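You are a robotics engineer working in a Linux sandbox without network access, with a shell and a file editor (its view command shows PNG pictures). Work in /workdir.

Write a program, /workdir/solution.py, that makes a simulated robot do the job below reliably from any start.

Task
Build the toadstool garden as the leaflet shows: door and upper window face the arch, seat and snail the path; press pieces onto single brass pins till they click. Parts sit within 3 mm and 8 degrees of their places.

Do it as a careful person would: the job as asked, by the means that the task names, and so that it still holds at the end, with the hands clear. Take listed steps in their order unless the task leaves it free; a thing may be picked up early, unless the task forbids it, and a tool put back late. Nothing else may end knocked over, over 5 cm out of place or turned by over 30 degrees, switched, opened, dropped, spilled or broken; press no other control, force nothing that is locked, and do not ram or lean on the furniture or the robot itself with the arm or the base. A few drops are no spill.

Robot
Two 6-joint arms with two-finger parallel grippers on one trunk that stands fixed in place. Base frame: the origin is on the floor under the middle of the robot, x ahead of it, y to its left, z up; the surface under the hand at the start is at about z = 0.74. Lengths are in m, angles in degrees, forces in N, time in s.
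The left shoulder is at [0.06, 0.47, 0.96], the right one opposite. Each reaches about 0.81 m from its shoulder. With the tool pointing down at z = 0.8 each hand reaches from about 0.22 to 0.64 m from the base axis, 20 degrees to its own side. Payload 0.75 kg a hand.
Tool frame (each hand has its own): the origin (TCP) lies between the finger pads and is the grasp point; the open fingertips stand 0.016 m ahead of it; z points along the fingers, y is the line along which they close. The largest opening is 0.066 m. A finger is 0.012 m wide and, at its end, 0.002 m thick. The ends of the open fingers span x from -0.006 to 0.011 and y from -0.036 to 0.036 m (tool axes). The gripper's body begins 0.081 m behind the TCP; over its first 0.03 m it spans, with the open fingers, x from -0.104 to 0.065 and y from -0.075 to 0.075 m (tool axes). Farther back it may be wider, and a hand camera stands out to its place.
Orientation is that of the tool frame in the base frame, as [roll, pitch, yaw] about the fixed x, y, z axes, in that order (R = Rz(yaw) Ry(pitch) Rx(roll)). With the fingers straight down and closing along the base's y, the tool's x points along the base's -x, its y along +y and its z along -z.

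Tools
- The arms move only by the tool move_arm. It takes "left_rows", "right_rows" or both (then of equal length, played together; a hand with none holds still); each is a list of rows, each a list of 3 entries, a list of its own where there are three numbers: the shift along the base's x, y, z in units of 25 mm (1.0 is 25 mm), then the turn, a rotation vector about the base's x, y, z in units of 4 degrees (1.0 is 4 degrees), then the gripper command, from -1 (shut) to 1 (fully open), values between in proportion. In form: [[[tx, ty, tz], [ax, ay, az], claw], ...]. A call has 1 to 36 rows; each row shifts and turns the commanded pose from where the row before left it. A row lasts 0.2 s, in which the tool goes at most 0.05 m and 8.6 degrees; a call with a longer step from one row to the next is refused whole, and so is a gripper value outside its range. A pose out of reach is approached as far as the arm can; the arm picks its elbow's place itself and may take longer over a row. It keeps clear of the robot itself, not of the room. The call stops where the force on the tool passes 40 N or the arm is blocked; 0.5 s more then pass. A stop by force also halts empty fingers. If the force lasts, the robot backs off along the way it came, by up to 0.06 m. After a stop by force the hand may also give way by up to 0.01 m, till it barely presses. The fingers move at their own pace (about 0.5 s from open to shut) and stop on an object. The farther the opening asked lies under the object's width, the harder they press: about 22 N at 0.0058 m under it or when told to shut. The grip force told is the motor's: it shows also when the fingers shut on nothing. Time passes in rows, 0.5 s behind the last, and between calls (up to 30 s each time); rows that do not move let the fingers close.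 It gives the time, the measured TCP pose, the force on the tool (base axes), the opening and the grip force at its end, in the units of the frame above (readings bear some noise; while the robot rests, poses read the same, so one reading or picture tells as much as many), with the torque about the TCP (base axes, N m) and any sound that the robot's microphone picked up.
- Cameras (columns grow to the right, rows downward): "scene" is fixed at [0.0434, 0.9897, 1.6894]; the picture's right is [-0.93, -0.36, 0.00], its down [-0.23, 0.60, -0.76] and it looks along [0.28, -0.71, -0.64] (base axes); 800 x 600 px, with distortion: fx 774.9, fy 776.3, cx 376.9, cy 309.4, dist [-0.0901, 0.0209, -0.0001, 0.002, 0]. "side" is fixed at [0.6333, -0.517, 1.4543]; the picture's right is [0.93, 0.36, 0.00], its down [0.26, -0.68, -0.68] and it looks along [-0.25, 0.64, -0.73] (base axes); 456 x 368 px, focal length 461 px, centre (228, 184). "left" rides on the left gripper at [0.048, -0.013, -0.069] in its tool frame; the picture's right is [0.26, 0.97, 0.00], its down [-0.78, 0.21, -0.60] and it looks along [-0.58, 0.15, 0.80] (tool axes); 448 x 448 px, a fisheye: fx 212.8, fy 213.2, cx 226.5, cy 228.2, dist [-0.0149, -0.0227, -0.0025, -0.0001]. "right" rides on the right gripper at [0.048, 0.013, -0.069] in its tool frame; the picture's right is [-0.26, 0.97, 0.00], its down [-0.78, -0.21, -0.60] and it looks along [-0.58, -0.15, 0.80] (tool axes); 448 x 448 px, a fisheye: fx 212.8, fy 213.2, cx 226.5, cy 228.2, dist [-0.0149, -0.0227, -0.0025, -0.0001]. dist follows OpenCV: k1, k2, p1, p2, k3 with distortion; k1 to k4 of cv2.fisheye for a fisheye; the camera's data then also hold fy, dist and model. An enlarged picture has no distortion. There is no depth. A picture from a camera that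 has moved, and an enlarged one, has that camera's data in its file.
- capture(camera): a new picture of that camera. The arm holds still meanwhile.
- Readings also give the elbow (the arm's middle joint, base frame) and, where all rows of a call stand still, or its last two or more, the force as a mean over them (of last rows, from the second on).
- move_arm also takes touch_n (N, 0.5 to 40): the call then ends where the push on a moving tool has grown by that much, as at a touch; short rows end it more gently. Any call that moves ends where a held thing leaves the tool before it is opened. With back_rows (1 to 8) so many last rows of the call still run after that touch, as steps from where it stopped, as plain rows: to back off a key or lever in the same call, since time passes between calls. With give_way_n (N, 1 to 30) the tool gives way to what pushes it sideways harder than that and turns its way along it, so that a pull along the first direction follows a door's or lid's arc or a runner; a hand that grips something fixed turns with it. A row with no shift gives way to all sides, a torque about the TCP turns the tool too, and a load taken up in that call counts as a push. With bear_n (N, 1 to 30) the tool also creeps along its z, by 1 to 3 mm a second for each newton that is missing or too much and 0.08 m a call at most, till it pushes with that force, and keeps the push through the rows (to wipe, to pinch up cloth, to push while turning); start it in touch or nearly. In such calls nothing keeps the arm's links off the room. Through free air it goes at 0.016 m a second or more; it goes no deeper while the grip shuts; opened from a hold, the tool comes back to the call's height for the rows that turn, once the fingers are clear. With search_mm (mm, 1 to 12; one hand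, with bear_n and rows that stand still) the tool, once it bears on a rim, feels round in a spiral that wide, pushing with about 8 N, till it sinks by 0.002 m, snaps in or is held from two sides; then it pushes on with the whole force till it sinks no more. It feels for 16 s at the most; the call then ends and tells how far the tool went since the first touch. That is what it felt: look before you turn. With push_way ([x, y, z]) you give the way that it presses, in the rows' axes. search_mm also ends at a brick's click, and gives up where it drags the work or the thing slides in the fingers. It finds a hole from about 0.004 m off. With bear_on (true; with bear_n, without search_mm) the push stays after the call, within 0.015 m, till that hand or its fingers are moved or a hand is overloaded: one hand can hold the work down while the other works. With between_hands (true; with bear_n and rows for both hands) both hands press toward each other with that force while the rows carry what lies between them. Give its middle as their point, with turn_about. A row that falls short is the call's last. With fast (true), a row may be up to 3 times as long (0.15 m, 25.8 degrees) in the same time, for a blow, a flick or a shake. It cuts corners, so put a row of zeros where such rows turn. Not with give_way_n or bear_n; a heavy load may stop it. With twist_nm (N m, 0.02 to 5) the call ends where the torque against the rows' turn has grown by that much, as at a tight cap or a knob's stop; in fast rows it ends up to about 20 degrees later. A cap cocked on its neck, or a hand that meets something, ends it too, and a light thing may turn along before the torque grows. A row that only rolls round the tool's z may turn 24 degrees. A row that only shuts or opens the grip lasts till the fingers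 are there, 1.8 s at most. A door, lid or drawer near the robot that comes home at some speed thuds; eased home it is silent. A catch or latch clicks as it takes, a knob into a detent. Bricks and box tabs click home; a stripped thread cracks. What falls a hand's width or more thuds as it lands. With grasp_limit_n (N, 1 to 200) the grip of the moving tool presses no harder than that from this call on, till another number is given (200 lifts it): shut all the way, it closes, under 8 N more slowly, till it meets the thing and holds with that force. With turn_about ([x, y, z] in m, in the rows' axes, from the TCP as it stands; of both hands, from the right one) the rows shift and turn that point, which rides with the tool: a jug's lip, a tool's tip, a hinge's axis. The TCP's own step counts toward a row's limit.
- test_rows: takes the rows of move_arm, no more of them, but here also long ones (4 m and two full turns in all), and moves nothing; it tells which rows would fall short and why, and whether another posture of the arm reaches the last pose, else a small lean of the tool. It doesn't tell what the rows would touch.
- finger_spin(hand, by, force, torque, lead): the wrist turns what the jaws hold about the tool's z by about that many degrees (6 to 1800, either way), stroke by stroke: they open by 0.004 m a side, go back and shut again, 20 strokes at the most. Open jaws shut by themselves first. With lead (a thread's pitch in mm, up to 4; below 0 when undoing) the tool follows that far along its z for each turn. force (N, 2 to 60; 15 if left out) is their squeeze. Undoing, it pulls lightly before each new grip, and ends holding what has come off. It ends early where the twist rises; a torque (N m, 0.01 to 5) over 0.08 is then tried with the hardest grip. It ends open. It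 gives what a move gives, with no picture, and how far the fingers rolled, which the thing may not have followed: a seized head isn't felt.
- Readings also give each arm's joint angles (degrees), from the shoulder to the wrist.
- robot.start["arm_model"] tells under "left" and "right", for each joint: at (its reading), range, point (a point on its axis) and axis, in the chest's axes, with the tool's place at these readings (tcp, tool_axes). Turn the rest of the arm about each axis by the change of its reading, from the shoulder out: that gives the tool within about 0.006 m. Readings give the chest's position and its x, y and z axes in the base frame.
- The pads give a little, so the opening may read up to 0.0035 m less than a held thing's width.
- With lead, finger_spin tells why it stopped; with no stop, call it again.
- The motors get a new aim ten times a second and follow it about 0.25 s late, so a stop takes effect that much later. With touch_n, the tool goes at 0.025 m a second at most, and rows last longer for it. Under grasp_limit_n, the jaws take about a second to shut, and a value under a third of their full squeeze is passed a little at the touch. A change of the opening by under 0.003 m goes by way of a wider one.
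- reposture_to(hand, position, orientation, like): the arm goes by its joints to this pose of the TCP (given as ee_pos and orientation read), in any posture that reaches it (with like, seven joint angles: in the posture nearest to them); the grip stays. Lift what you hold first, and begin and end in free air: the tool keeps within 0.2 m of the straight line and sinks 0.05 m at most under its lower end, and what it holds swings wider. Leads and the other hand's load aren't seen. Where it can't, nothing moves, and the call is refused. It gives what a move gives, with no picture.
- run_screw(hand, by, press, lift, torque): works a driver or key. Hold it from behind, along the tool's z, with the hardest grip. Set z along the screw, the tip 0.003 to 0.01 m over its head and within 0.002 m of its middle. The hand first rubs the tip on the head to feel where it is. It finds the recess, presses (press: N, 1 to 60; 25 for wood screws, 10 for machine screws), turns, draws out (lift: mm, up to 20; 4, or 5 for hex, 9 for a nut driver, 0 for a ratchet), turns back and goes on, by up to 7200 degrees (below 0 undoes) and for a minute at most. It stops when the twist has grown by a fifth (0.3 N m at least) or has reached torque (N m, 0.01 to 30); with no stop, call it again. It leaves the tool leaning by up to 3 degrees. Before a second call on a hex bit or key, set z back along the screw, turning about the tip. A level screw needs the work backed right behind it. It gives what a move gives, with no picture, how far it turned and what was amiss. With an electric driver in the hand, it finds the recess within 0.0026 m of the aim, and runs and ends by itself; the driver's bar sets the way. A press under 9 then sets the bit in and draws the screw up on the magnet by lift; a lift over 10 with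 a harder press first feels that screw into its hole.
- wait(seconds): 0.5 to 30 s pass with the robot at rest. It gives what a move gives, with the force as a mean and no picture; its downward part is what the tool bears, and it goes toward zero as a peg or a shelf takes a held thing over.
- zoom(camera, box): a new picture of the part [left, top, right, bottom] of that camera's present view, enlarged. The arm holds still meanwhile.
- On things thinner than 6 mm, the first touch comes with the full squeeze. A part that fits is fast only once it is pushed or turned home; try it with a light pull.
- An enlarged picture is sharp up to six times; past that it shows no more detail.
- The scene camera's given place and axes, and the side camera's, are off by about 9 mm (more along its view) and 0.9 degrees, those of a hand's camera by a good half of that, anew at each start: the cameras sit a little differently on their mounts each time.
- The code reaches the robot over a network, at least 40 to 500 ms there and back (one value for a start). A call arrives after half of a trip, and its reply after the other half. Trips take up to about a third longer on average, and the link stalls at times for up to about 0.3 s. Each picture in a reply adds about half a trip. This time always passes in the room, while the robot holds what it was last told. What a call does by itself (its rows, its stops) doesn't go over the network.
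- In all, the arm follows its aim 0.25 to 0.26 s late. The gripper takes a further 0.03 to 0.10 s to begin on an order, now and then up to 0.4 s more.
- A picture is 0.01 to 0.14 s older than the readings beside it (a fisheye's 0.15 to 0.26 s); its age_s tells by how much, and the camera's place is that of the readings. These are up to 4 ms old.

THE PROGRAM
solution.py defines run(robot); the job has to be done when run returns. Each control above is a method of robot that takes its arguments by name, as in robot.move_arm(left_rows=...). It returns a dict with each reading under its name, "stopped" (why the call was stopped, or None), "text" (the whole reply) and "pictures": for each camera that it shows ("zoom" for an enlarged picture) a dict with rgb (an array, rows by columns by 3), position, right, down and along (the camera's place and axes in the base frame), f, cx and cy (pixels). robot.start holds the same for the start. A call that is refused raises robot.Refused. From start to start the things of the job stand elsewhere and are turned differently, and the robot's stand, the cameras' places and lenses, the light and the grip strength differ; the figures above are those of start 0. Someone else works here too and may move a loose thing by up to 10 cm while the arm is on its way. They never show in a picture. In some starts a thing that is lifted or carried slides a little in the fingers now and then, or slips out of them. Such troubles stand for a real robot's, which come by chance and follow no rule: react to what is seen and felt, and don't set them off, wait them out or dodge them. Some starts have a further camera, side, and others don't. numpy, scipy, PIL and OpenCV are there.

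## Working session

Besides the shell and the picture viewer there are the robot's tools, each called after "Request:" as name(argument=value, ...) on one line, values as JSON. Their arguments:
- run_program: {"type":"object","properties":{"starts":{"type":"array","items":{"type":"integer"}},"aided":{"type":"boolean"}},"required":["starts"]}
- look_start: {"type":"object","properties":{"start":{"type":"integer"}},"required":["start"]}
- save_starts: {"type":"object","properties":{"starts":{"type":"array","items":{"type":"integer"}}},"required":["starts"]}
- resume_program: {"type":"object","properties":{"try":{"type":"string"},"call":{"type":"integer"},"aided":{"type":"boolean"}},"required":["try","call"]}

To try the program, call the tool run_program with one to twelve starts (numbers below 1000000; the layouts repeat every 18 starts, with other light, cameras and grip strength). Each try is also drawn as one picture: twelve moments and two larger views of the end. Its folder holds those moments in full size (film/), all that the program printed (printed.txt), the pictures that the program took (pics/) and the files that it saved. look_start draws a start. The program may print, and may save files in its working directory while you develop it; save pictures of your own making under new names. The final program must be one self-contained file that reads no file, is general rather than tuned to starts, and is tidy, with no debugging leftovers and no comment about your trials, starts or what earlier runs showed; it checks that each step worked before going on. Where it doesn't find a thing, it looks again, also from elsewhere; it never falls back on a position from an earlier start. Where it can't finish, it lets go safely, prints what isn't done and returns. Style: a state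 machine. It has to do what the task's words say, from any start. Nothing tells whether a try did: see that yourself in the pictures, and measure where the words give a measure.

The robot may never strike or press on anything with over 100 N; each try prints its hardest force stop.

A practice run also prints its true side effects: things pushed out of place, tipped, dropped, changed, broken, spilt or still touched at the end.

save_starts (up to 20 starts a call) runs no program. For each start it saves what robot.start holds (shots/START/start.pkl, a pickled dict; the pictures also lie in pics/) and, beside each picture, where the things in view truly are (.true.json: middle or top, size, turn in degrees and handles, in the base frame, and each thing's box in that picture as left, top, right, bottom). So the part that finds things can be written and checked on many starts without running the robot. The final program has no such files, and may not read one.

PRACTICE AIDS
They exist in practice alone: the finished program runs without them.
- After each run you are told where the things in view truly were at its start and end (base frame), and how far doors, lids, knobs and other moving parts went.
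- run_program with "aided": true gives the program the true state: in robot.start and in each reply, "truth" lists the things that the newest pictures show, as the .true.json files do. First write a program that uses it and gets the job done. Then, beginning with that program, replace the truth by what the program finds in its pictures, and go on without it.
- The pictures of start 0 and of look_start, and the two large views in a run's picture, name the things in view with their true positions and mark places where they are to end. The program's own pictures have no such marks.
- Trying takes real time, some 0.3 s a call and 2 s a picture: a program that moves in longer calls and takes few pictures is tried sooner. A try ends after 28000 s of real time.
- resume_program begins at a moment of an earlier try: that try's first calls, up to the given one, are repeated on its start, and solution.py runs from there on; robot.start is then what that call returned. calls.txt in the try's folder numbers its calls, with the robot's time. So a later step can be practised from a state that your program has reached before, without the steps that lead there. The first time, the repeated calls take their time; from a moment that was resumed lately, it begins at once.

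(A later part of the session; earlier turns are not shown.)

View /workdir/dev/v.png

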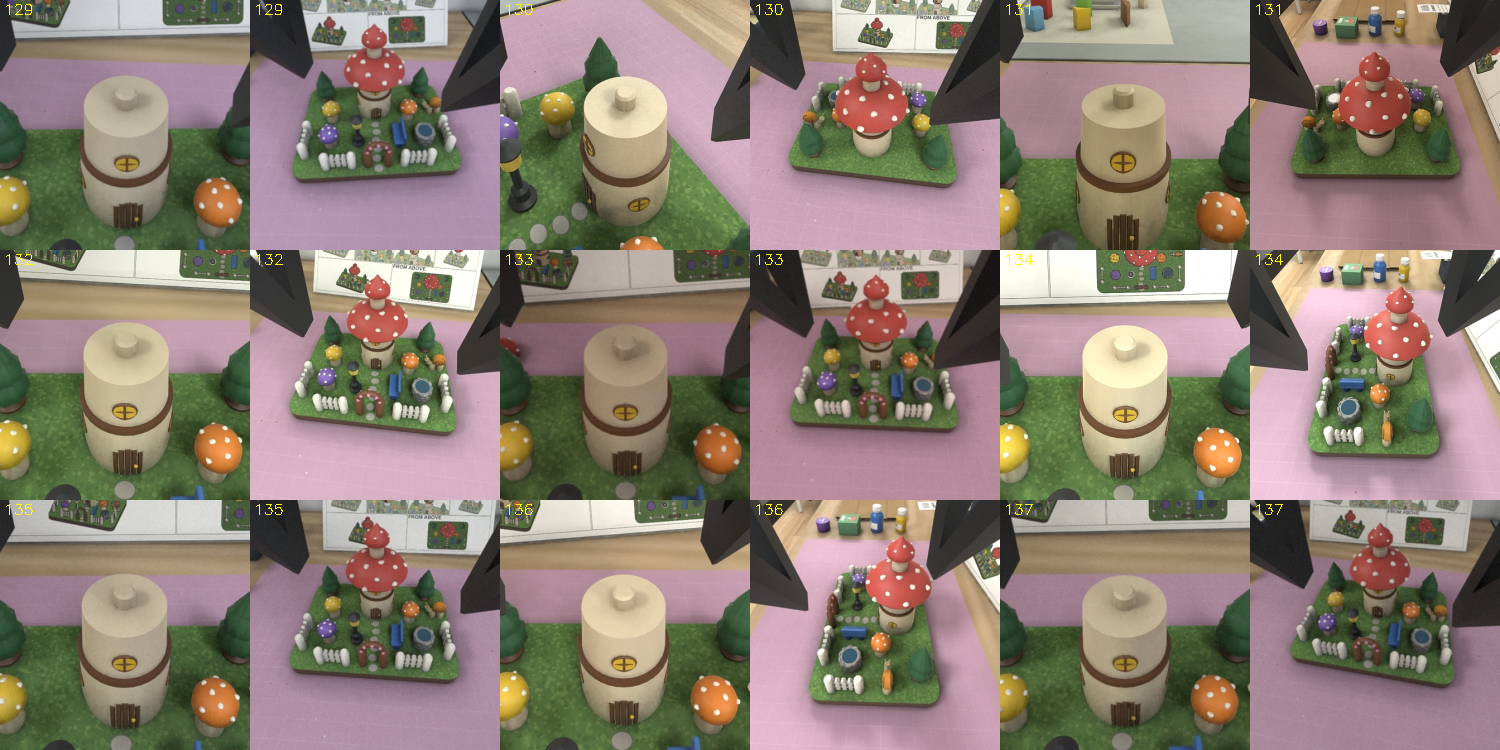

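```bash
cd /workdir && cat > dev/measure.py <<'EOF'
# end truth of runs 034/035: base, 4 fences, arch, seat, snail, tea, lower, upper, roof, well, yellow, purple, orange (mm, deg)
import numpy as np, math
D={
114:"482 62 -90|446 -44 0|410 7 90|411 117 -90|446 168 -180|411 63 -90|449 30 179|498 -35 -89|513 62 70|513 63 -91|513 62 -89|513 62 167|448 -11 0|492 134 0|446 132 0|490 7 0",
121:"479 -103 -90|442 -209 -1|408 -158 -90|443 3 -1|408 -48 90|408 -103 -90|446 -136 179|496 -200 -91|510 -103 0|511 -104 -89|511 -105 -85|511 -105 0|445 -176 0|489 -31 0|443 -33 0|487 -158 0",
122:"482 -88 -90|410 -143 89|446 19 180|446 -193 180|411 -32 90|410 -88 90|449 -121 -179|498 -185 -89|514 -88 0|515 -88 -91|514 -88 -91|514 -88 0|448 -161 0|492 -16 0|446 -18 0|490 -143 0",
123:"479 22 -91|408 77 90|444 129 -1|441 -84 -1|407 -33 -91|407 22 -91|445 -11 179|494 -75 -91|511 21 0|511 22 -91|510 22 -90|510 22 0|444 -51 0|489 94 0|443 92 0|486 -33 0",
124:"491 17 -90|420 -38 -90|455 -89 0|419 72 90|455 123 0|419 17 -90|458 -16 -180|508 -79 -90|523 17 0|522 18 -90|521 18 -89|521 18 0|457 -56 0|501 89 0|455 87 0|499 -38 0",
125:"482 112 -90|446 7 -180|445 218 0|410 167 -91|410 57 90|410 112 -90|449 79 179|499 16 -90|514 113 0|513 113 -90|513 113 -89|513 113 0|448 39 0|491 184 0|445 182 0|490 57 0",
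126:"483 111 -89|412 165 -89|446 217 -179|413 55 -90|448 4 0|412 110 -90|450 78 180|501 15 -90|515 111 0|516 111 -90|516 111 -89|515 112 0|450 37 0|493 183 0|447 180 0|492 56 0",
127:"482 62 -90|411 8 90|446 -43 0|445 168 -180|411 117 -90|411 63 -90|449 30 180|499 -34 -90|514 62 0|513 63 -89|513 63 -91|513 63 0|448 -11 0|492 134 0|446 132 0|490 7 0",
128:"486 69 -87|412 121 92|445 174 3|418 11 92|456 -38 -177|415 66 93|455 35 -177|508 -26 -88|517 71 0|518 71 -87|518 71 -87|518 71 0|456 -5 0|492 142 0|447 137 0|497 15 0",
129:"458 12 -86|390 -48 93|384 62 94|415 115 4|429 -96 4|387 7 -86|427 -24 -176|481 -84 -87|490 14 0|491 14 -83|490 14 -86|490 14 0|429 -63 0|463 84 0|417 79 0|469 -43 0",
130:"476 70 89|548 124 89|510 -37 179|546 14 -91|512 175 -1|546 69 -91|509 103 -2|459 166 89|444 70 0|443 71 89|443 71 89|443 71 0|510 142 0|465 -2 0|511 -1 0|468 125 0",
131:"486 -78 -178|539 -5 -179|591 -38 91|429 -8 2|379 -45 -89|484 -6 -178|452 -46 92|390 -98 -178|487 -109 0|487 -110 -178|487 -109 -178|487 -109 0|412 -46 0|559 -85 0|555 -39 0|432 -87 0",
132:"481 62 -90|445 -44 0|410 6 90|445 168 0|410 117 90|410 62 -89|448 29 180|498 -35 -89|514 62 0|512 62 -89|511 63 -91|511 63 0|447 -11 0|491 134 0|445 132 0|489 7 0",
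133:"481 12 -90|446 118 0|410 -43 90|410 66 90|445 -95 0|410 11 -91|448 -22 180|498 -85 -90|513 11 0|512 12 -89|512 12 -90|513 11 0|447 -61 0|491 84 0|445 82 0|489 -43 0",
134:"470 -99 -89|398 -46 -90|436 -207 -179|432 6 1|400 -156 -90|399 -100 -89|437 -133 -179|489 -196 -88|501 -99 0|501 -99 -88|501 -99 -86|501 -99 0|437 -173 0|478 -27 0|432 -30 0|479 -154 0",
135:"487 30 -91|453 136 0|415 -25 89|450 -76 -1|416 86 89|416 30 -91|453 -3 179|503 -67 -91|518 29 0|518 30 -90|518 30 -89|518 30 0|452 -43 0|498 101 0|452 100 0|494 -26 0",
136:"482 -88 -90|411 -33 -91|445 -194 0|411 -143 -91|445 18 179|410 -88 -91|449 -121 -180|499 -184 -90|514 -88 0|514 -87 -90|513 -87 -87|513 -87 0|448 -161 0|492 -16 0|446 -18 0|490 -143 0",
137:"482 112 -90|446 218 -180|411 57 -89|445 6 0|411 167 -89|411 112 -91|449 79 179|499 16 -90|514 112 0|513 112 -89|513 112 -89|513 112 0|448 39 0|492 184 0|446 182 0|490 57 0",
}
F=[(-106,-36,90),(106,-36,90),(-55,-71,0),(55,-71,0)]
P=[('arch',0,-71,0,180),('seat',33,-33,-90,360),('snail',96.5,17,0,360),('tea',0,32,0,0),('lower',0,32,0,360),('upper',0,32,0,360),('roof',0,32,0,0),('well',73,-34,0,0),('yellow',-72,10,0,0),('purple',-70,-36,0,0),('orange',55,8,0,0)]
w=lambda a,p:(a+p/2)%p-p/2
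for s,t in D.items():
    r=np.array([[float(v) for v in c.split()] for c in t.split('|')]); b=r[0]; a=math.radians(b[2])
    R=np.array([[math.cos(a),math.sin(a)],[-math.sin(a),math.cos(a)]]); L=(r[1:,:2]-b[:2])@R.T; Y=r[1:,2]-b[2]; e=[]; used=set()
    for i in range(4):
        k=min(range(4),key=lambda k:np.hypot(*(L[i]-F[k][:2]))); used.add(k); e.append(('fence',np.hypot(*(L[i]-F[k][:2])),abs(w(Y[i]-F[k][2],180))))
    for i,(n,x,y,yaw,p) in enumerate(P,4): e.append((n,np.hypot(*(L[i]-(x,y))),abs(w(Y[i]-yaw,p)) if p else 0))
    m=max(e,key=lambda v:v[1]); n=max(e,key=lambda v:v[2]); print(s,len(used),'worst %.1f mm (%s), %.0f deg (%s)'%(m[1],m[0],n[2],n[0]))
EOF
python dev/measure.py; sed -n 140,420p solution.py
```

```text
114 4 worst 1.4 mm (lower), 1 deg (seat)
121 4 worst 2.0 mm (upper), 5 deg (upper)
122 4 worst 1.1 mm (snail), 1 deg (fence)
123 4 worst 1.6 mm (arch), 1 deg (fence)
124 4 worst 2.2 mm (upper), 1 deg (upper)
125 4 worst 1.4 mm (lower), 1 deg (fence)
126 4 worst 1.3 mm (yellow), 1 deg (fence)
127 4 worst 1.4 mm (lower), 1 deg (lower)
128 4 worst 1.1 mm (fence), 1 deg (fence)
129 4 worst 1.2 mm (snail), 3 deg (lower)
130 4 worst 1.9 mm (fence), 1 deg (seat)
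131 4 worst 1.1 mm (arch), 1 deg (fence)
132 4 worst 2.2 mm (upper), 1 deg (arch)
133 4 worst 1.0 mm (fence), 1 deg (arch)
134 4 worst 1.4 mm (fence), 3 deg (upper)
135 4 worst 1.2 mm (fence), 2 deg (upper)
136 4 worst 1.4 mm (upper), 3 deg (upper)
137 4 worst 1.0 mm (fence), 1 deg (fence)
    return np.vstack([lathe([(corner, low), (corner, high)], x, y, 40)
                      for x in (corner - length / 2, length / 2 - corner)
                      for y in (corner - width / 2, width / 2 - corner)])


def rod(start, end, radius, sides=12):
    start, way = np.array(start, float), np.subtract(end, start)
    turn = Rotation.align_vectors([way], [(0, 0, 1)])[0].as_matrix()
    return lathe([(radius, 0), (radius, norm(way))], sides=sides) @ turn.T + start


def brass_pin(x, y, z=0.0):
    return Solid("brass", lathe([(2.5, z), (2.5, z + 7.8), (1.3, z + 9)], x, y, 12))


# ---------------------------------------------------------------- the kit

# The base's frame lies in the middle of the lawn, with y from the arch to the ring.
LAWN_SIZE = np.array([240, 170]) * MM
LAWN_HEIGHT = 18 * MM
RING = (0, 32)
PINS = [(-88, 58), (85, 60), (-72, 10), (-70, -36), (55, 8), (73, -34), (-28, -35),
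        (33, -23), (33, -43), (93.5, 17), (106.5, 17)]
PINS += [(side * x, y) for side in (-1, 1)
         for x, y in ((106, -18), (106, -54), (37, -71), (73, -71), (14, -71))]
LAWN = [Solid("grass", slab(240, 170, 18, -0.8, 0))]
BASE = LAWN + [brass_pin(x, y) for x, y in PINS]
BASE += [Solid("stone", lathe([(1, 0), (1, 0.05)]) * (6.24, 5.16, 1) + (k % 2 * 2 - 1, -5.1 - 14.28 * k, 0))
         for k in range(6)]
PLINTH = [Solid("brown", slab(240, 170, 18, -18, 0))]
BASE_SKIN = skin(BASE + [Solid("grey", lathe([(23, 0), (23, 7)], *RING))], 1.5 * MM)

# Each colour in shade and in full light, as seen by a camera that shows the grass as GRASS.
GRASS = np.array([90.0, 120.0, 66.0])
COLOURS = {
    "grass": [(40, 56, 32), (115, 148, 84)],
    "mat": [(60, 47, 54), (205, 164, 186)],
    "wood": [(63, 53, 40), (213, 182, 142)],
    "brass": [(70, 58, 15), (132, 103, 45), (203, 169, 100)],
    "stone": [(110, 105, 100), (190, 185, 175)],
    "black": [(16, 15, 16), (70, 70, 74)],
    "white": [(90, 86, 80), (250, 244, 234)],
    "grey": [(55, 53, 51), (150, 147, 145)],
    "beige": [(62, 53, 43), (132, 117, 98), (228, 208, 176)],
    "brown": [(36, 24, 18), (110, 76, 58)],
    "blue": [(22, 35, 58), (80, 114, 172)],
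    "water": [(30, 49, 61), (62, 92, 111)],
    "fir": [(13, 21, 13), (24, 39, 25), (52, 78, 52), (74, 108, 74)],
    "red": [(80, 31, 28), (162, 68, 61), (200, 98, 90)],
    "orange": [(90, 53, 25), (180, 109, 51), (225, 146, 88)],
    "yellow": [(120, 95, 30), (195, 161, 58), (232, 197, 97)],
    "amber": [(125, 104, 50), (185, 158, 95), (225, 200, 140)],
    "pane": [(75, 53, 24), (180, 140, 78)],
    "purple": [(55, 40, 76), (110, 85, 149), (140, 115, 182)],
}


@dataclass
class Grip:
    """Where the pads meet a piece, in millimetres and degrees in the piece's frame."""
    spot: tuple
    width: float                # at the pads
    headings: tuple = tuple(range(0, 360, 15))
    skew: float = 0             # how far off these headings the hand may come
    rest: float = 0             # how much of that is left once the pads have turned the piece by shutting
    cost: float = 0.0


ALONG, ACROSS, FROM_THE_FRONT = (0, 180), (90, 270), tuple(range(30, 151, 15))


class Kind:
    """A sort of piece, in a frame that lies in the middle of its foot.

    key is a colour that it shows from above and the height of that patch; flank is the same for when it has fallen.
    period is the turn after which it looks the same, and falls are the turns about x at which it can lie.
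    """

    def __init__(self, name, key, shape, grips, period=0, depth=9, clicks=False, falls=(), flank=None):
        self.name, self.grips, self.clicks = name, grips, clicks
        self.colour, self.core = key[0], np.array([0, 0, key[1] * MM])
        self.flank, self.waist = (flank or key)[0], np.array([0, 0, (flank or key)[1] * MM])
        self.shape = [Solid(colour, points) for colour, points in shape]
        self.period, self.depth = period * DEG, depth * MM
        self.skin = skin(self.shape, 1.5 * MM)
        self.height = self.skin[:, 2].max()
        self.radius = norm(self.skin[:, :2], axis=1).max()
        self.postures = [np.eye(4)] + [self.resting(pose(turn=rot((angle * DEG, 0, 0))) @ pose(-self.waist), 0)
                                       for angle in falls]

    def resting(self, place, level):
        """The pose lowered or raised till the piece just touches this level."""
        return raised(place, level - apply(place, self.skin)[:, 2].min())

    def posture_near(self, place):
        return max(self.postures, key=lambda posture: posture[2, :3] @ place[2, :3])

    def period_at(self, place):
        """The turn about the vertical after which the piece looks as in this pose; 0 if it always does."""
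        return 2 * math.pi if has_fallen(place) else self.period


def has_fallen(place):
    return lean_of(place) > 50 * DEG


def window(angle, back, front, height):
    return "brown", rod((0, -back, height), (0, -front, height), 6.75, 16) @ rot((0, 0, angle * DEG)).T


def toadstool(colour):
    return Kind(colour + " toadstool", (colour, 26),
                [("beige", lathe([(9.25, 0), (9.25, 4), (6.9, 20)])),
                 (colour, lathe([(13.6, 20.8), (13.85, 23), (13.45, 27), (11.75, 31), (8.15, 34), (1, 36.1)]))],
                [Grip((0, 0, 24), 27), Grip((0, 0, 28), 27, cost=8)], clicks=True, falls=[77])


BOW = [(14 * math.cos(a), 0, 37 + 13.85 * math.sin(a)) for a in np.linspace(0, math.pi, 9)]
FENCE = Kind("fence", ("white", 16),
             [("white", lathe([(5.8, 0), (5.8, 26.9), (3.5, 30)], x)) for x in (-18, 18)]
             + [("white", np.r_[box((x - 2.6, x + 2.6), (-2.5, 2.5), (3, 24.8)), box((x,), (-2.5, 2.5), (27.9,))])
                for x in (-8, 0, 8)]
             + [("white", box((-13, 13), (-1.5, 1.5), (z - 1.4, z + 1.4))) for z in (9.4, 20.4)],
             [Grip((-18, 0, 17), 11.6, (0,), 60, 16), Grip((18, 0, 17), 11.6, (180,), 60, 16),
              Grip((18, 0, 17), 11.6, (0,)), Grip((-18, 0, 17), 11.6, (180,)),
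              Grip((0, 0, 17), 47.6, ACROSS, cost=3)], period=180, falls=[90])
ARCH = Kind("arch", ("brown", 50),
            [("brown", lathe([(5.75, 0), (5.75, 35.8), (4.6, 37)], x)) for x in (-14, 14)]
            + [("brown", rod(start, end, 3.85)) for start, end in zip(BOW, BOW[1:])],
            [Grip((-14, 0, 22), 11.4, (0,), 60, 60), Grip((14, 0, 22), 11.4, (180,), 60, 60),
             Grip((14, 0, 24), 11.4, (0,)), Grip((-14, 0, 24), 11.4, (180,)),
             Grip((0, 0, 28), 39.4, ACROSS, cost=3)], period=180, falls=[90], flank=("brown", 28))
SEAT = Kind("seat", ("blue", 15),
            [("blue", lathe([(5.7, 0), (5.7, 14)], x)) for x in (-10, 10)]
            + [("blue", box((-17.8, 17.8), (-7.9, 7.9), (13.4, 16.7))),
               ("blue", box((-17.8, 17.8), (5.1, 7.9), (15, 29.6)))],
            [Grip((0, 0, 15.5), 15.8, ALONG, 48), Grip((0, 3, 16), 36, ACROSS, 12),
             Grip((0, 0, 19.5), 15.8, ALONG, 48, cost=8), Grip((0, 3, 20), 36, ACROSS, 12, cost=8)],
            period=360, falls=[-90, 81])
SNAIL = Kind("snail", ("orange", 22),
             [("beige", lathe([(5.8, 0), (5.8, 11.2), (4, 12.7)], x)) for x in (-6.5, 6.5)]
             + [("orange", rod((3, -3.1, 21.9), (3, 3.1, 21.9), 10.45, 24)),
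                ("brown", rod((2.4, -6.4, 21.5), (2.4, 6.4, 21.5), 6.1, 16)),
                ("beige", rod((-7, 0, 10.7), (-14.2, 0, 16), 3.9)),
                ("beige", rod((-14.2, 0, 16), (-17.4, 0, 22.1), 3.9))],
             [Grip((3, 0, 22), 11.8, ALONG, 60), Grip((3, 0, 26), 11.8, ALONG, 60, cost=8),
              Grip((-4, 0, 22), 34.7, ACROSS, cost=8)], period=360, falls=[-88, 88])
LAMP = Kind("lamp", ("black", 56),
            [("black", lathe([(9.45, 0), (9.45, 3), (5.9, 5)])), ("black", lathe([(5.9, 5), (5.9, 13.7), (3, 17.2)])),
             ("black", lathe([(3, 17.2), (3, 41.9)], sides=12)), ("brass", lathe([(6.2, 41.9), (6.45, 53.9)])),
             ("black", lathe([(8.45, 53.9), (8.45, 55.5), (1, 61.4)]))],
            [Grip((0, 0, 14.5), 11.8), Grip((0, 0, 54.5), 16.9, cost=15)], clicks=True, falls=[91])
WELL = Kind("well", ("water", 20),
            [("grey", lathe([(14.5, 0), (15.1, 3), (15.25, 19), (14.2, 21.1)])),
             ("water", lathe([(10.5, 20), (10.5, 20.5)]))],
            [Grip((0, 0, 14), 29), Grip((0, 0, 20), 29, cost=8)], clicks=True, falls=[90], flank=("grey", 10))
TREE = Kind("tree", ("fir", 25),
            [("brown", lathe([(11, 0), (11, 2), (6, 11)])),
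             ("fir", lathe([(12, 11.7), (16.4, 15.7), (16.4, 20.7), (11, 32)], sides=20)),
             ("fir", lathe([(14, 30.6), (14, 35.8), (9, 48)], sides=20)),
             ("fir", lathe([(9.3, 45), (9.3, 49.1), (0.6, 66.1)], sides=20))],
            [Grip((0, 0, 17), 31), Grip((0, 0, 34.5), 27, cost=10)], clicks=True, falls=[99])
TEA_LIGHT = Kind("tea light", ("white", 10),
                 [("white", lathe([(18.55, 0), (18.55, 15.6), (18.3, 16)], sides=32)),
                  ("amber", lathe([(2.6, 16), (4.35, 22.4), (0.8, 33.5)], sides=12))],
                 [Grip((0, 0, 16), 36.8), Grip((0, 0, 19), 36.8, cost=8)], depth=7, falls=[90])
LOWER = Kind("lower storey", ("beige", 30),
             [("beige", lathe([(27.9, 0), (28.85, 10), (28.55, 25), (27.4, 45.6)], sides=36)),
              ("brown", np.r_[box((-8.9, 8.9), (-27.3, -27.9), (1, 25.9)),
                              box((-3.4, 3.4), (-27.8, -28.5), (1, 28.8))]),
              window(75, 27.8, 28.7, 25.4), window(-75, 27.8, 28.7, 25.4)],
             [Grip((0, 0, 39), 56)], period=360, depth=7, falls=[92])
UPPER = Kind("upper storey", ("beige", 36),
             [("beige", lathe([(22, 0), (22, 6.8)], sides=36)),
              ("brown", lathe([(28.4, 6.8), (28.4, 10.85)], sides=36)),
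              ("beige", lathe([(25.5, 10.85), (23.5, 43.9)], sides=36)),
              ("beige", lathe([(5.9, 43.9), (5.9, 52.8), (4, 54)])), window(0, 23.9, 25.3, 23.55)],
             [Grip((0, 0, 37), 48, FROM_THE_FRONT), Grip((0, 0, 37), 48, cost=3), Grip((0, 0, 54.5), 11.8, cost=10)],
             period=360, depth=6, falls=[98.5])
ROOF = Kind("roof", ("red", 12),
            [("red", lathe([(45.2, 0), (47, 4), (45, 10), (40.4, 17), (33.6, 24), (23.4, 30), (15, 33), (9, 35)],
                           sides=40)),
             ("beige", lathe([(10.8, 34), (10.05, 53.2)])),
             ("brass", lathe([(2.4, 53.2), (2.4, 60.8), (1.2, 62)], sides=12))],
            [Grip((0, 0, 45), 20)], depth=10)
CAP = Kind("small cap", ("red", 9),
           [("red", lathe([(17.5, 0), (17.8, 4), (17.6, 8), (14.4, 13), (9.8, 18), (5.5, 22)], sides=32)),
            ("red", lathe([(4.5, 22), (1, 28)], sides=12))],
           [Grip((0, 0, 8.5), 34)], clicks=True)
ORANGE, PURPLE, YELLOW = (toadstool(colour) for colour in ("orange", "purple", "yellow"))

STOREYS = (LOWER, UPPER)
OBLONG = (FENCE, ARCH, SNAIL, SEAT)
REVERSIBLE = (SNAIL, SEAT)      # these fit their pins the wrong way round too
KINDS = [ROOF, UPPER, LOWER, TEA_LIGHT, TREE, CAP, WELL, SEAT, PURPLE, YELLOW, ORANGE, SNAIL, LAMP, ARCH, FENCE]


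@dataclass(eq=False)
class Slot:
    """Where a piece belongs: the leaflet's step, and x, y, z and yaw on the base."""
    step: int
    kind: Kind
    spot: tuple

    @property
    def place(self):
        return upright(*np.multiply(self.spot, (MM, MM, MM, DEG)))


LEAFLET = [
    Slot(2, FENCE, (-106, -36, 0, 90)), Slot(2, FENCE, (106, -36, 0, 90)),
    Slot(2, FENCE, (-55, -71, 0, 0)), Slot(2, FENCE, (55, -71, 0, 0)), Slot(2, ARCH, (0, -71, 0, 0)),
    Slot(3, SNAIL, (100, 17, 0, 0)), Slot(3, SEAT, (33, -33, 0, -90)), Slot(3, LAMP, (-28, -35, 0, 0)),
    Slot(4, WELL, (73, -34, 0, 0)), Slot(4, ORANGE, (55, 8, 0, 0)),
    Slot(4, PURPLE, (-70, -36, 0, 0)), Slot(4, YELLOW, (-72, 10, 0, 0)),
    Slot(5, TEA_LIGHT, (*RING, 0, 0)), Slot(5, TREE, (-88, 58, 0, 0)), Slot(5, TREE, (85, 60, 0, 0)),
]
HOUSE = [Slot(6, LOWER, (*RING, 0, 0)), Slot(7, UPPER, (*RING, 40, 0)),
         Slot(8, ROOF, (*RING, 84, 0)), Slot(9, CAP, (*RING, 137, 0))]
LEAFLET += HOUSE
UNDER = dict(zip(HOUSE[1:], HOUSE))


# ---------------------------------------------------------------- pictures

PEDESTAL = 12   # with this added, a change of exposure scales a pixel's values alike


def balanced(rgb, gain):
    return ((rgb.astype(np.float32) + PEDESTAL) * gain - PEDESTAL).astype(np.float32)


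def colour_space(rgb):
    red, green, blue = np.moveaxis(np.log(np.asarray(rgb, np.float32) + PEDESTAL), -1, 0)
    return np.stack([(red - green) / 0.06, (blue - green) / 0.07, (red + green + blue) / 0.5], -1)


def likeness_tables():
    """For each colour, how much every RGB value looks like it, from 0 to 1."""
    levels = np.arange(64) * 4 + 2
    values = colour_space(np.stack(np.meshgrid(levels, levels, levels, indexing="ij"), -1).reshape(-1, 3))
    tables = {}
    for name, shades in COLOURS.items():
        shades = colour_space(shades)
        nearest = np.inf
        for dark, light in zip(shades, shades[1:]):
            span = light - dark
            along = np.clip((values - dark) @ span / (span @ span), 0, 1)
            nearest = np.minimum(nearest, ((values - dark - along[:, None] * span) ** 2).sum(1))
        leeway = 4 + 0.06 * np.sum(shades[-1, :2] ** 2)
        tables[name] = (1 / (1 + (nearest / leeway) ** 2)).astype(np.float32)
    return tables


LIKENESS = likeness_tables()


def colour_index(rgb):
    level = np.clip(rgb, 0, 255).astype(np.int32) // 4
    return level[..., 0] * 4096 + level[..., 1] * 64 + level[..., 2]


def greenish(rgb):
    red, green, blue = np.moveaxis(rgb + PEDESTAL, -1, 0)
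    return (green > 1.14 * red) & (green < 1.62 * red) & (green > 1.36 * blue)


class Picture:
    """A picture without distortion, its camera's pose and what stands in the way."""

    def __init__(self, data, place, gain=1.0, hand=()):
        self.rgb = cv2.GaussianBlur(balanced(data["rgb"], gain), (0, 0), 0.6)
        self.size = np.array(self.rgb.shape[1::-1])
        self.focal, self.centre = data["f"], np.array([data["cx"], data["cy"]])
        self.place = place
        self.hand = list(hand)

    def project(self, points):
        seen = apply(inv(self.place), points)
        return seen[..., :2] / np.maximum(seen[..., 2:], MM) * self.focal + self.centre
```

```bash
cd /workdir && grep -n "^class \|^def run" solution.py; sed -n '/^class Job/,$p' solution.py | head -420
```

```text
27:class Trouble(Exception):
96:class Solid:
198:class Grip:
211:class Kind:
338:class Slot:
407:class Picture:
474:class Outline:
545:class Fit:
592:class Lawn:
722:class Arm:
1197:class Piece:
1311:class Room:
1366:class Stance:
1391:class Grasp:
1428:class Move:
1442:class Planner:
1565:class Job:
2110:def run(robot):
class Job:
    """The state machine. Each state is a method that returns the next one."""

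    def __init__(self, robot):
        self.arms = tuple(Arm(robot, side) for side in ("left", "right"))
        self.base = self.lawn = None
        self.calibrated = False
        self.table = TABLE_HEIGHT
        self.clutter = np.full(CELLS[::-1], TABLE_HEIGHT + 0.06, np.float32)
        self.mat = None
        self.loose = []
        self.built = {}         # slot: the piece's pose on the base
        self.arm = self.arms[0]     # the arm that is out; the other is parked
        self.move = None        # the move under way
        self.held = None        # the piece's pose in the tool's frame
        self.planned = None     # the tool's pose in which the move is meant to end
        self.tries = self.replans = self.surveys = self.troubles = 0
        self.fruitless = 0      # surveys since a piece was last picked up
        self.stale = True       # things may have changed since the last survey

    # ---- getting about

    def pieces(self):
        return self.loose + [Piece(slot.kind, self.base @ place) for slot, place in self.built.items()]

    def room(self, without=None, pieces=None):
        points = [apply(piece.place, piece.kind.skin) for piece in pieces or self.pieces() if piece is not without]
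        if self.base is not None:
            points.append(apply(self.base, BASE_SKIN))
        return Room(heights_of(points), self.clutter, self.table, self.mat)

    def planner(self, piece, pieces=None, picks=None):
        return Planner(self.room(piece, pieces), self.arms, piece, picks)

    def neighbours(self, place):
        """(shape, pose) of the other pieces that may hide the one under way at this place."""
        return [(piece.kind.shape, piece.place) for piece in self.pieces()
                if piece is not self.move.piece and norm(piece.place[:2, 3] - place[:2, 3]) < 0.1]

    def use(self, arm):
        """Parks the other arm if it is out."""
        if self.arm is not arm:
            self.go(self.arm.parked)
        self.arm = arm

    def load(self):
        """Points of what the hand holds, in the tool's frame."""
        return [] if self.held is None else [apply(self.held, self.move.piece.kind.skin[::5])]

    def hand_and_load(self):
        return np.vstack([hand_points(self.arm.opening), *self.load()])

    def go(self, tool, opening=None):
        self.arm.travel(self.arm.within_reach(tool), self.room(), self.load(), opening)

    def look(self, point, distance, half_angle, turn=0, slant=15, dip=12, roll=0):
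        """A picture of a point from about the wished direction, or None if the arm cannot get there."""
        room, hand = self.room(), hand_points(FULL_OPENING)
        for share, extra in itertools.product((1, 0.75, 0.5, 0.25, 0), range(slant, 64, 3)):
            heading = self.arm.bearing(point) + share * turn * DEG
            tool = self.arm.viewpoint(point, distance, heading, extra * DEG, dip * DEG) @ upright(0, 0, 0, roll * DEG)
            clear = raised(tool, max(room.lift_needed(apply(tool, hand)), 0))
            if self.arm.reaches(clear) and tool[2, 3] > self.table + 0.095:
                self.go(clear, FULL_OPENING)
                return self.arm.snap(point, half_angle * DEG)
        return None

    def nearest_arm(self, point):
        return min(self.arms, key=lambda arm: norm(point - arm.shoulder))

    # ---- states: getting to know the arms and the table

    def start(self):
        for arm in self.arms:
            arm.reposture(arm.parked)
        return self.find_base

    def find_base(self):
        """Looks for the lawn and maps its grass."""
        height = TABLE_HEIGHT + LAWN_HEIGHT
        for x, y in ((0.47, 0.03), (0.47, -0.15), (0.47, 0.2), (0.33, 0), (0.62, 0)):
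            point = np.array([x, y, height])
            self.use(self.nearest_arm(point))
            wide = self.look(point, 0.38, 34)
            for patch in green_patches(wide, height) if wide else ():
                if self.map_lawn(patch[:3, 3]):
                    return self.calibrate
        raise Trouble("the garden base was not found")

    def whole_lawn(self, point):
        """A picture of the whole base, which also sets the camera's white balance."""
        picture = self.look(point, 0.32, 26)
        if picture is None or greenish(picture.rgb).mean() < 0.1:
            return None
        change = (GRASS + PEDESTAL) / (np.median(picture.rgb[greenish(picture.rgb)], 0) + PEDESTAL)
        self.arm.gain = self.arm.gain * change
        picture.rgb = balanced(picture.rgb, change)
        return picture

    def map_lawn(self, point):
        self.use(self.nearest_arm(point))
        picture = self.whole_lawn(point)
        for patch in green_patches(picture, point[2]) if picture else ():
            rough = fit_shape([picture], LAWN, patch, FREE, (24, 12, 6, 3)).place
            fit = max((fit_shape([picture], BASE, rough @ upright(0, 0, 0, yaw), FREE, (4, 3, 2, 2))
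                       for yaw in (0, math.pi)), key=lambda fit: fit.support)
            if fit.support > 0.55:
                self.lawn = Lawn(picture, fit.place)
                self.base = upright(*fit.place[:2, 3], point[2], yaw_of(fit.place))
                return True
        return False

    def calibrate(self):
        """Looks at the lawn from many sides with each arm and fits the arms' errors."""
        sightings, seen, middle = [], self.base, self.base[:3, 3]
        for arm in sorted(self.arms, key=lambda arm: arm is not self.arm):
            self.use(arm)
            toward = rot((0, 0, arm.bearing(middle) + math.pi))
            for view in [None] + CALIBRATION_VIEWS:
                picture = (self.look(middle + toward @ (*view[:2], 0), view[2], min(22, 4.6 / view[2]), *view[3:])
                           if view else self.whole_lawn(middle))
                found = picture and self.lawn.locate(picture, seen)
                if found is not None:
                    seen = found
                    sightings.append((arm, arm.read_joints, inv(seen) @ picture.place))
        self.base, misfit = calibrate(sightings, self.base)
        if misfit > 1.6 or len(sightings) < 16:
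            for arm in self.arms:
                arm.offsets, arm.mount, arm.root = np.zeros(6), arm.told_mount, np.eye(4)
            raise Trouble("the views of the lawn do not agree")
        self.table, self.calibrated = self.base[2, 3] - LAWN_HEIGHT, True
        return self.survey

    def survey(self):
        """Looks over the whole table: where the base and the loose pieces are, and what else stands there."""
        pictures, turn = [], SURVEY_TURNS[self.surveys % len(SURVEY_TURNS)]
        self.surveys, self.fruitless, self.stale = self.surveys + 1, self.fruitless + 1, False
        for arm in sorted(self.arms, key=lambda arm: arm is not self.arm):
            self.use(arm)
            pictures += [self.look(np.array([x, y * arm.sign, self.table + 0.01]), 0.33, 24, turn, slant=27)
                         for x, y in SURVEY_SPOTS]
        pictures = [picture for picture in pictures if picture]
        self.relocate_base(pictures)
        while slot := self.vacated(pictures):
            del self.built[slot]
        self.list_loose(pictures)
        known = [(piece.kind.shape, piece.place) for piece in self.pieces()] + [(PLINTH, self.base)]
        self.mat = find_mat(pictures, self.table)
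        self.clutter = carve_clutter(pictures, self.table, self.mat, known)
        return self.survey if len(self.pieces()) < len(LEAFLET) and self.fruitless < 2 else self.choose

    def relocate_base(self, pictures):
        for picture in sorted(pictures, key=lambda picture: -greenish(picture.rgb).mean())[:4]:
            patches = [patch @ upright(0, 0, 0, yaw) for patch in green_patches(picture, self.base[2, 3])
                       for yaw in (0, math.pi)]
            for guess in [self.base] + patches:
                found = self.lawn.locate(picture, guess, ON_TABLE)
                if found is not None:
                    self.base = upright(*found[:2, 3], self.table + LAWN_HEIGHT, yaw_of(found))
                    return
        raise Trouble("the garden base was not seen")

    def vacated(self, pictures):
        """A filled slot whose piece the pictures show to be gone, or None."""
        placed = {slot: (slot.kind.shape, self.base @ own) for slot, own in self.built.items()}
        for slot, (shape, place) in reversed(placed.items()):
            others = [body for other, body in placed.items() if other is not slot]
            fit = fit_shape(best_views(pictures, apply(place, slot.kind.core)), shape, place, SEATED, (4, 2), others)
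            if fit.length > 60 and fit.support < 0.25:
                return slot
        return None

    def list_loose(self, pictures):
        """Keeps the pieces that stand where they were and looks for the others."""
        earlier, self.loose = self.loose, []
        for piece in earlier:
            fit = fit_shape(best_views(pictures, piece.core), piece.kind.shape, piece.place, UPRIGHT, (4, 2))
            if fit.support > 0.6 and norm(gap(piece.place, fit.place)[:3]) < 3 * MM:
                self.loose.append(piece)
        for kind in KINDS:
            count = sum(slot.kind is kind for slot in LEAFLET) - sum(piece.kind is kind for piece in self.pieces())
            self.loose += find_pieces(pictures, kind, (self.table, self.base[2, 3]), count, self.pieces())
        for piece in self.loose:
            if not piece.turn_seen and not piece.fallen:
                piece.place, piece.turn_seen = turn_by_marks(pictures, piece.kind, piece.place)

    # ---- states: one piece after another

    def choose(self):
        """Chooses the next piece and the way to bring it to its place."""
        missing = [slot for slot in LEAFLET if slot not in self.built]
        if not missing:
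            return self.finish if self.fruitless else self.inspect
        if self.begin(self.fetch_early()):
            return self.approach
        due = [slot for slot in missing if slot.step == missing[0].step]
        for kind in dict.fromkeys(slot.kind for slot in due):
            if self.begin(self.plan([slot for slot in due if slot.kind is kind])):
                return self.approach
        for piece in self.loose:
            if piece.fallen and any(slot.kind is piece.kind for slot in due):
                if self.begin(self.planner(piece).stand_up()):
                    return self.approach
        if self.fruitless and self.begin(self.make_room({slot.kind for slot in due})):
            return self.approach
        if self.fruitless > len(SURVEY_TURNS):
            return self.finish
        raise Trouble("no way was found to fetch the " + due[0].kind.name)

    def begin(self, move):
        """Makes a move the one under way, if it is possible."""
        if move.cost == math.inf:
            return False
        self.move, move.own = move, inv(self.base) @ move.place
        self.use(move.grasp.arm)
        return True

    def plan(self, slots):
        """The best move straight to one of these slots, or to a spot from where it is easier."""
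        planners = [self.planner(piece) for piece in self.loose if piece.kind is slots[0].kind and not piece.fallen]
        goals = [self.base @ slot.place for slot in slots]
        move = cheapest(planner.direct(slot, goal) for planner in planners if planner.piece.turn_seen
                        for slot, goal in zip(slots, goals))
        if move.cost > 9:
            for planner in planners:
                piece = planner.piece
                detour = planner.detour(goals[0], lambda place: piece.turn_seen or place[0, 1] > 0.85)
                if detour.cost + 5 + 2 * piece.detours ** 2 < move.cost:
                    move = detour
        return move

    def fetch_early(self):
        """A move that brings out a piece which the growing garden would cut off before its turn comes."""
        for piece in (piece for piece in self.loose if not piece.within_reach and not piece.fallen):
            last = max(index for index, slot in enumerate(LEAFLET) if slot.kind is piece.kind)
            garden = [Piece(slot.kind, self.base @ slot.place) for slot in LEAFLET[:last]]
            waiting = [other for other in self.loose if any(slot.kind is other.kind for slot in LEAFLET[last:])]
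            later = cheapest(self.planner(piece, garden + waiting).picks)
            piece.within_reach = later.cost < 15 or piece.detours > 1
            if not piece.within_reach:
                picks = [pick for pick in self.planner(piece).picks if pick.cost + 5 < later.cost]
                move = self.planner(piece, garden + self.loose, picks).detour(
                    self.base @ LEAFLET[last].place, lambda place: place[2, 3] < self.base[2, 3] - 5 * MM)
                if move.cost < math.inf:
                    return move
        return Move()

    def make_room(self, kinds):
        """A move that takes a neighbour away from a piece of these kinds."""
        for piece in (piece for piece in self.loose if piece.kind in kinds):
            def distance(place):
                return norm(place[:2, 3] - piece.place[:2, 3])
            for other in sorted(self.loose, key=lambda other: distance(other.place)):
                if other is not piece and distance(other.place) < 0.15 and other.detours < 2:
                    move = self.planner(other).detour(wanted=lambda place: distance(place) > 0.17)
                    if move.cost < math.inf:
                        return move
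        return Move()

    def approach(self):
        """Takes a close look at the piece from just above it."""
        arm, piece, stance = self.arm, self.move.piece, self.move.grasp.before
        self.go(raised(piece.place @ stance.tool, self.headroom(piece.place)), stance.opening(PICK_MARGIN))
        picture = arm.snap(piece.core, 22 * DEG)
        rough, others = sweep([picture], piece.kind.shape, [piece.place], 6 * MM), self.neighbours(piece.place)
        fit = fit_shape([picture], piece.kind.shape, rough, unmoved(piece.kind, rough), (8, 4, 2, 2), others)
        fit = reconsider(picture, piece.kind, fit, others)
        if fit.support < 0.4:
            self.loose.remove(piece)
            raise Trouble("the " + piece.kind.name + " is not where it was")
        change, piece.place = gap(piece.place, fit.place), fit.place
        return self.pick if norm(change[:2]) < 4 * MM and abs(change[5]) < 8 * DEG else self.choose

    def headroom(self, place):
        """How far the hand has to rise from its grasp to clear the piece."""
        top = apply(place, self.move.piece.kind.skin)[:, 2].max()
        return top - apply(place, self.move.grasp.spot)[2] + 0.024

    def pick(self):
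        arm, piece, grasp = self.arm, self.move.piece, self.move.grasp
        tool = piece.place @ grasp.before.tool
        if not arm.descend(tool, PAD, 1.2 * MM):
            raise Trouble("the hand does not get down to the " + piece.kind.name)
        arm.set_fingers(0)
        if abs(arm.opening + MM - grasp.width) > 3 * MM:
            arm.set_fingers(grasp.before.opening(PICK_MARGIN))
            raise Trouble("the fingers missed the " + piece.kind.name)
        self.held = inv(arm.tool) @ tool @ inv(grasp.after.tool)
        self.held[1, 3] -= apply(self.held, grasp.spot)[1]
        self.loose.remove(piece)
        piece.place = self.move.place
        self.tries = self.replans = self.fruitless = 0
        arm.clicked = False
        arm.slide(raised(arm.tool, 0.012))
        return self.carry

    def holding(self, place, height=0.0):
        """The tool's pose that holds the piece at some height over a place."""
        return raised(place, height) @ inv(self.held)

    def height(self):
        """How high the held piece is over its place."""
        return (self.arm.tool @ self.held)[2, 3] - self.move.place[2, 3]

    def carry(self):
        """Brings the piece over its place, clear of everything there."""
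        move, self.planned = self.move, self.holding(self.move.place)
        points = apply(self.planned, self.hand_and_load())
        self.go(self.holding(move.place, max(self.room().lift_needed(points), move.piece.kind.depth + 0.014)))
        self.take_aim((1.5, 0.4, 1.5, 2, 3, 3))
        if not self.as_planned():
            return self.replan
        return self.insert if move.slot else self.set_down

    def take_aim(self, spread):
        """One picture tells how the piece lies in the fingers and where its place is."""
        arm, move, kind = self.arm, self.move, self.move.piece.kind
        if arm.opening < EMPTY:
            raise Trouble("the " + kind.name + " has slipped out")
        place = arm.tool @ self.held
        picture = arm.snap(apply(place, (0, 0, max(0.75 * kind.height - 0.02, 0))), 28 * DEG)
        others = self.neighbours(place)
        fit = fit_held(picture, kind, arm.tool, place, spread, others)
        if fit.support < 0.75:
            slipped = find_slipped(picture, kind, arm.tool, self.held, others)
            fit = slipped if slipped.support > fit.support + 0.1 else fit
        if fit.support > 0.25:
            self.held = inv(arm.tool) @ fit.place
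        if move.slot and not (self.find_place(picture) and fit.support > 0.25) and self.height() > kind.depth:
            raise Trouble("the " + kind.name + " or its place cannot be made out")
        if not kind.period:
            turn = upright(0, 0, 0, yaw_of(inv(move.place) @ self.planned @ self.held))
            move.place, move.own = move.place @ turn, move.own @ turn

    def as_planned(self):
        """Whether the hand will end in much the pose that was chosen for it."""
        change = gap(self.planned, self.holding(self.move.place))
        return norm(change[:3]) < 6 * MM and norm(change[3:]) < 6 * DEG

    def find_place(self, picture):
        """Corrects the piece's place by the lawn, and by the part of the house that it goes onto, if they show."""
        move, under = self.move, UNDER.get(self.move.slot)
        base = self.lawn.locate(picture, self.base, ON_TABLE)
        if base is None:
            base = self.lawn.locate(self.arm.snap(self.base[:3, 3], 30 * DEG), self.base, ON_TABLE)
        seen = base is not None
        if seen:
            self.base = upright(*base[:2, 3], self.base[2, 3], yaw_of(base))
        place = (base if seen else self.base) @ move.own
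        if under:
            expected = place @ inv(move.own) @ self.built[under]
            hiding = [(move.piece.kind.shape, place if self.held is None else self.arm.tool @ self.held)]
            fit = fit_shape([picture], under.kind.shape, expected, STACKED, (8, 4, 2, 2), hiding)
            if fit.support > 0.55:
                seen, place[:3, 3] = True, apply(fit.place @ inv(expected), place[:3, 3])
        if seen:
            move.place = upright(*place[:3, 3], yaw_of(place))
        return seen

    def insert(self):
        """Lowers the piece onto its pins, or lifts it for another try if it stays on top of them."""
        arm, move, depth = self.arm, self.move, self.move.piece.kind.depth
        arm.slide(self.holding(move.place, depth + 0.011))
        self.take_aim((1, 0.3, 1, 1, 2, 1))
        if not self.as_planned():
            return self.replan
        foot = self.held[:3, 3]
        place = pose(PROBES[self.tries]) @ move.place
        arm.descend(self.holding(place, depth + 0.5 * MM), foot, 0.5 * MM)
        for height in np.array([depth - MM, depth - 2.5 * MM, depth - 4.5 * MM, MM]):
            guided = self.height() < depth - 3 * MM
            arm.steer(raised(arm.tool, height - self.height()) if guided else self.holding(place, height), foot, True)
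            if self.height() > height + 2 * MM:
                break
        for force in (2, 4, 6):
            if self.height() > depth - 3 * MM:
                arm.press(foot, force)
        return self.press if self.height() < depth - 3 * MM else self.retry

    def press(self):
        """Presses the piece home, till it clicks if it goes onto a single brass pin."""
        arm, kind = self.arm, self.move.piece.kind
        for force in (4, 7, 10, 14, 18) if kind.clicks else (2, 4, 7, 10):
            if not arm.clicked:
                arm.press(self.held[:3, 3], force)
            if not kind.clicks and self.height() < 1.2 * MM:
                break
        arm.ease()
        if not arm.clicked:
            self.take_aim((1, 0.3, 1, 1, 3, 1))
        if not (arm.clicked if kind.clicks else self.height() < kind.depth / 2):
            return self.retry
        return self.centre if self.move.slot in HOUSE[:-1] else self.release

    def centre(self):
        """Shifts a part of the house within its play, so that the house stands straight over the ring."""
        arm, foot, middle = self.arm, self.held[:3, 3], apply(self.base, self.move.own[:3, 3])
        for _ in range(4):
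            miss = (middle - apply(arm.tool, foot)) * (1, 1, 0)
            if norm(miss) < 0.7 * MM:
                break
            arm.steer(pose(miss) @ arm.tool, foot, touching=True)
        return self.release

    def retry(self):
        """Lifts the piece off its pins for another try."""
        self.tries += 1
        self.arm.ease()
        self.arm.slide(raised(self.arm.tool, self.move.piece.kind.depth + 0.016 - self.height()), 3 * MM)
        if self.tries == len(PROBES):
            raise Trouble("the " + self.move.piece.kind.name + " does not go into its place")
        return self.insert if self.as_planned() else self.replan

    def set_down(self):
        """Puts the piece on a free spot; one that hangs askew is rocked till it rests."""
        arm, move, foot = self.arm, self.move, self.held[:3, 3]
        arm.slide(self.holding(move.place, 0.012))
        arm.descend(self.holding(move.place, 1.5 * MM), foot, 1.5 * MM)
        stood = rocked(move.piece.kind, move.place)
        start, pads = self.holding(move.place, -1.2 * MM), apply(inv(self.held), PAD)
```

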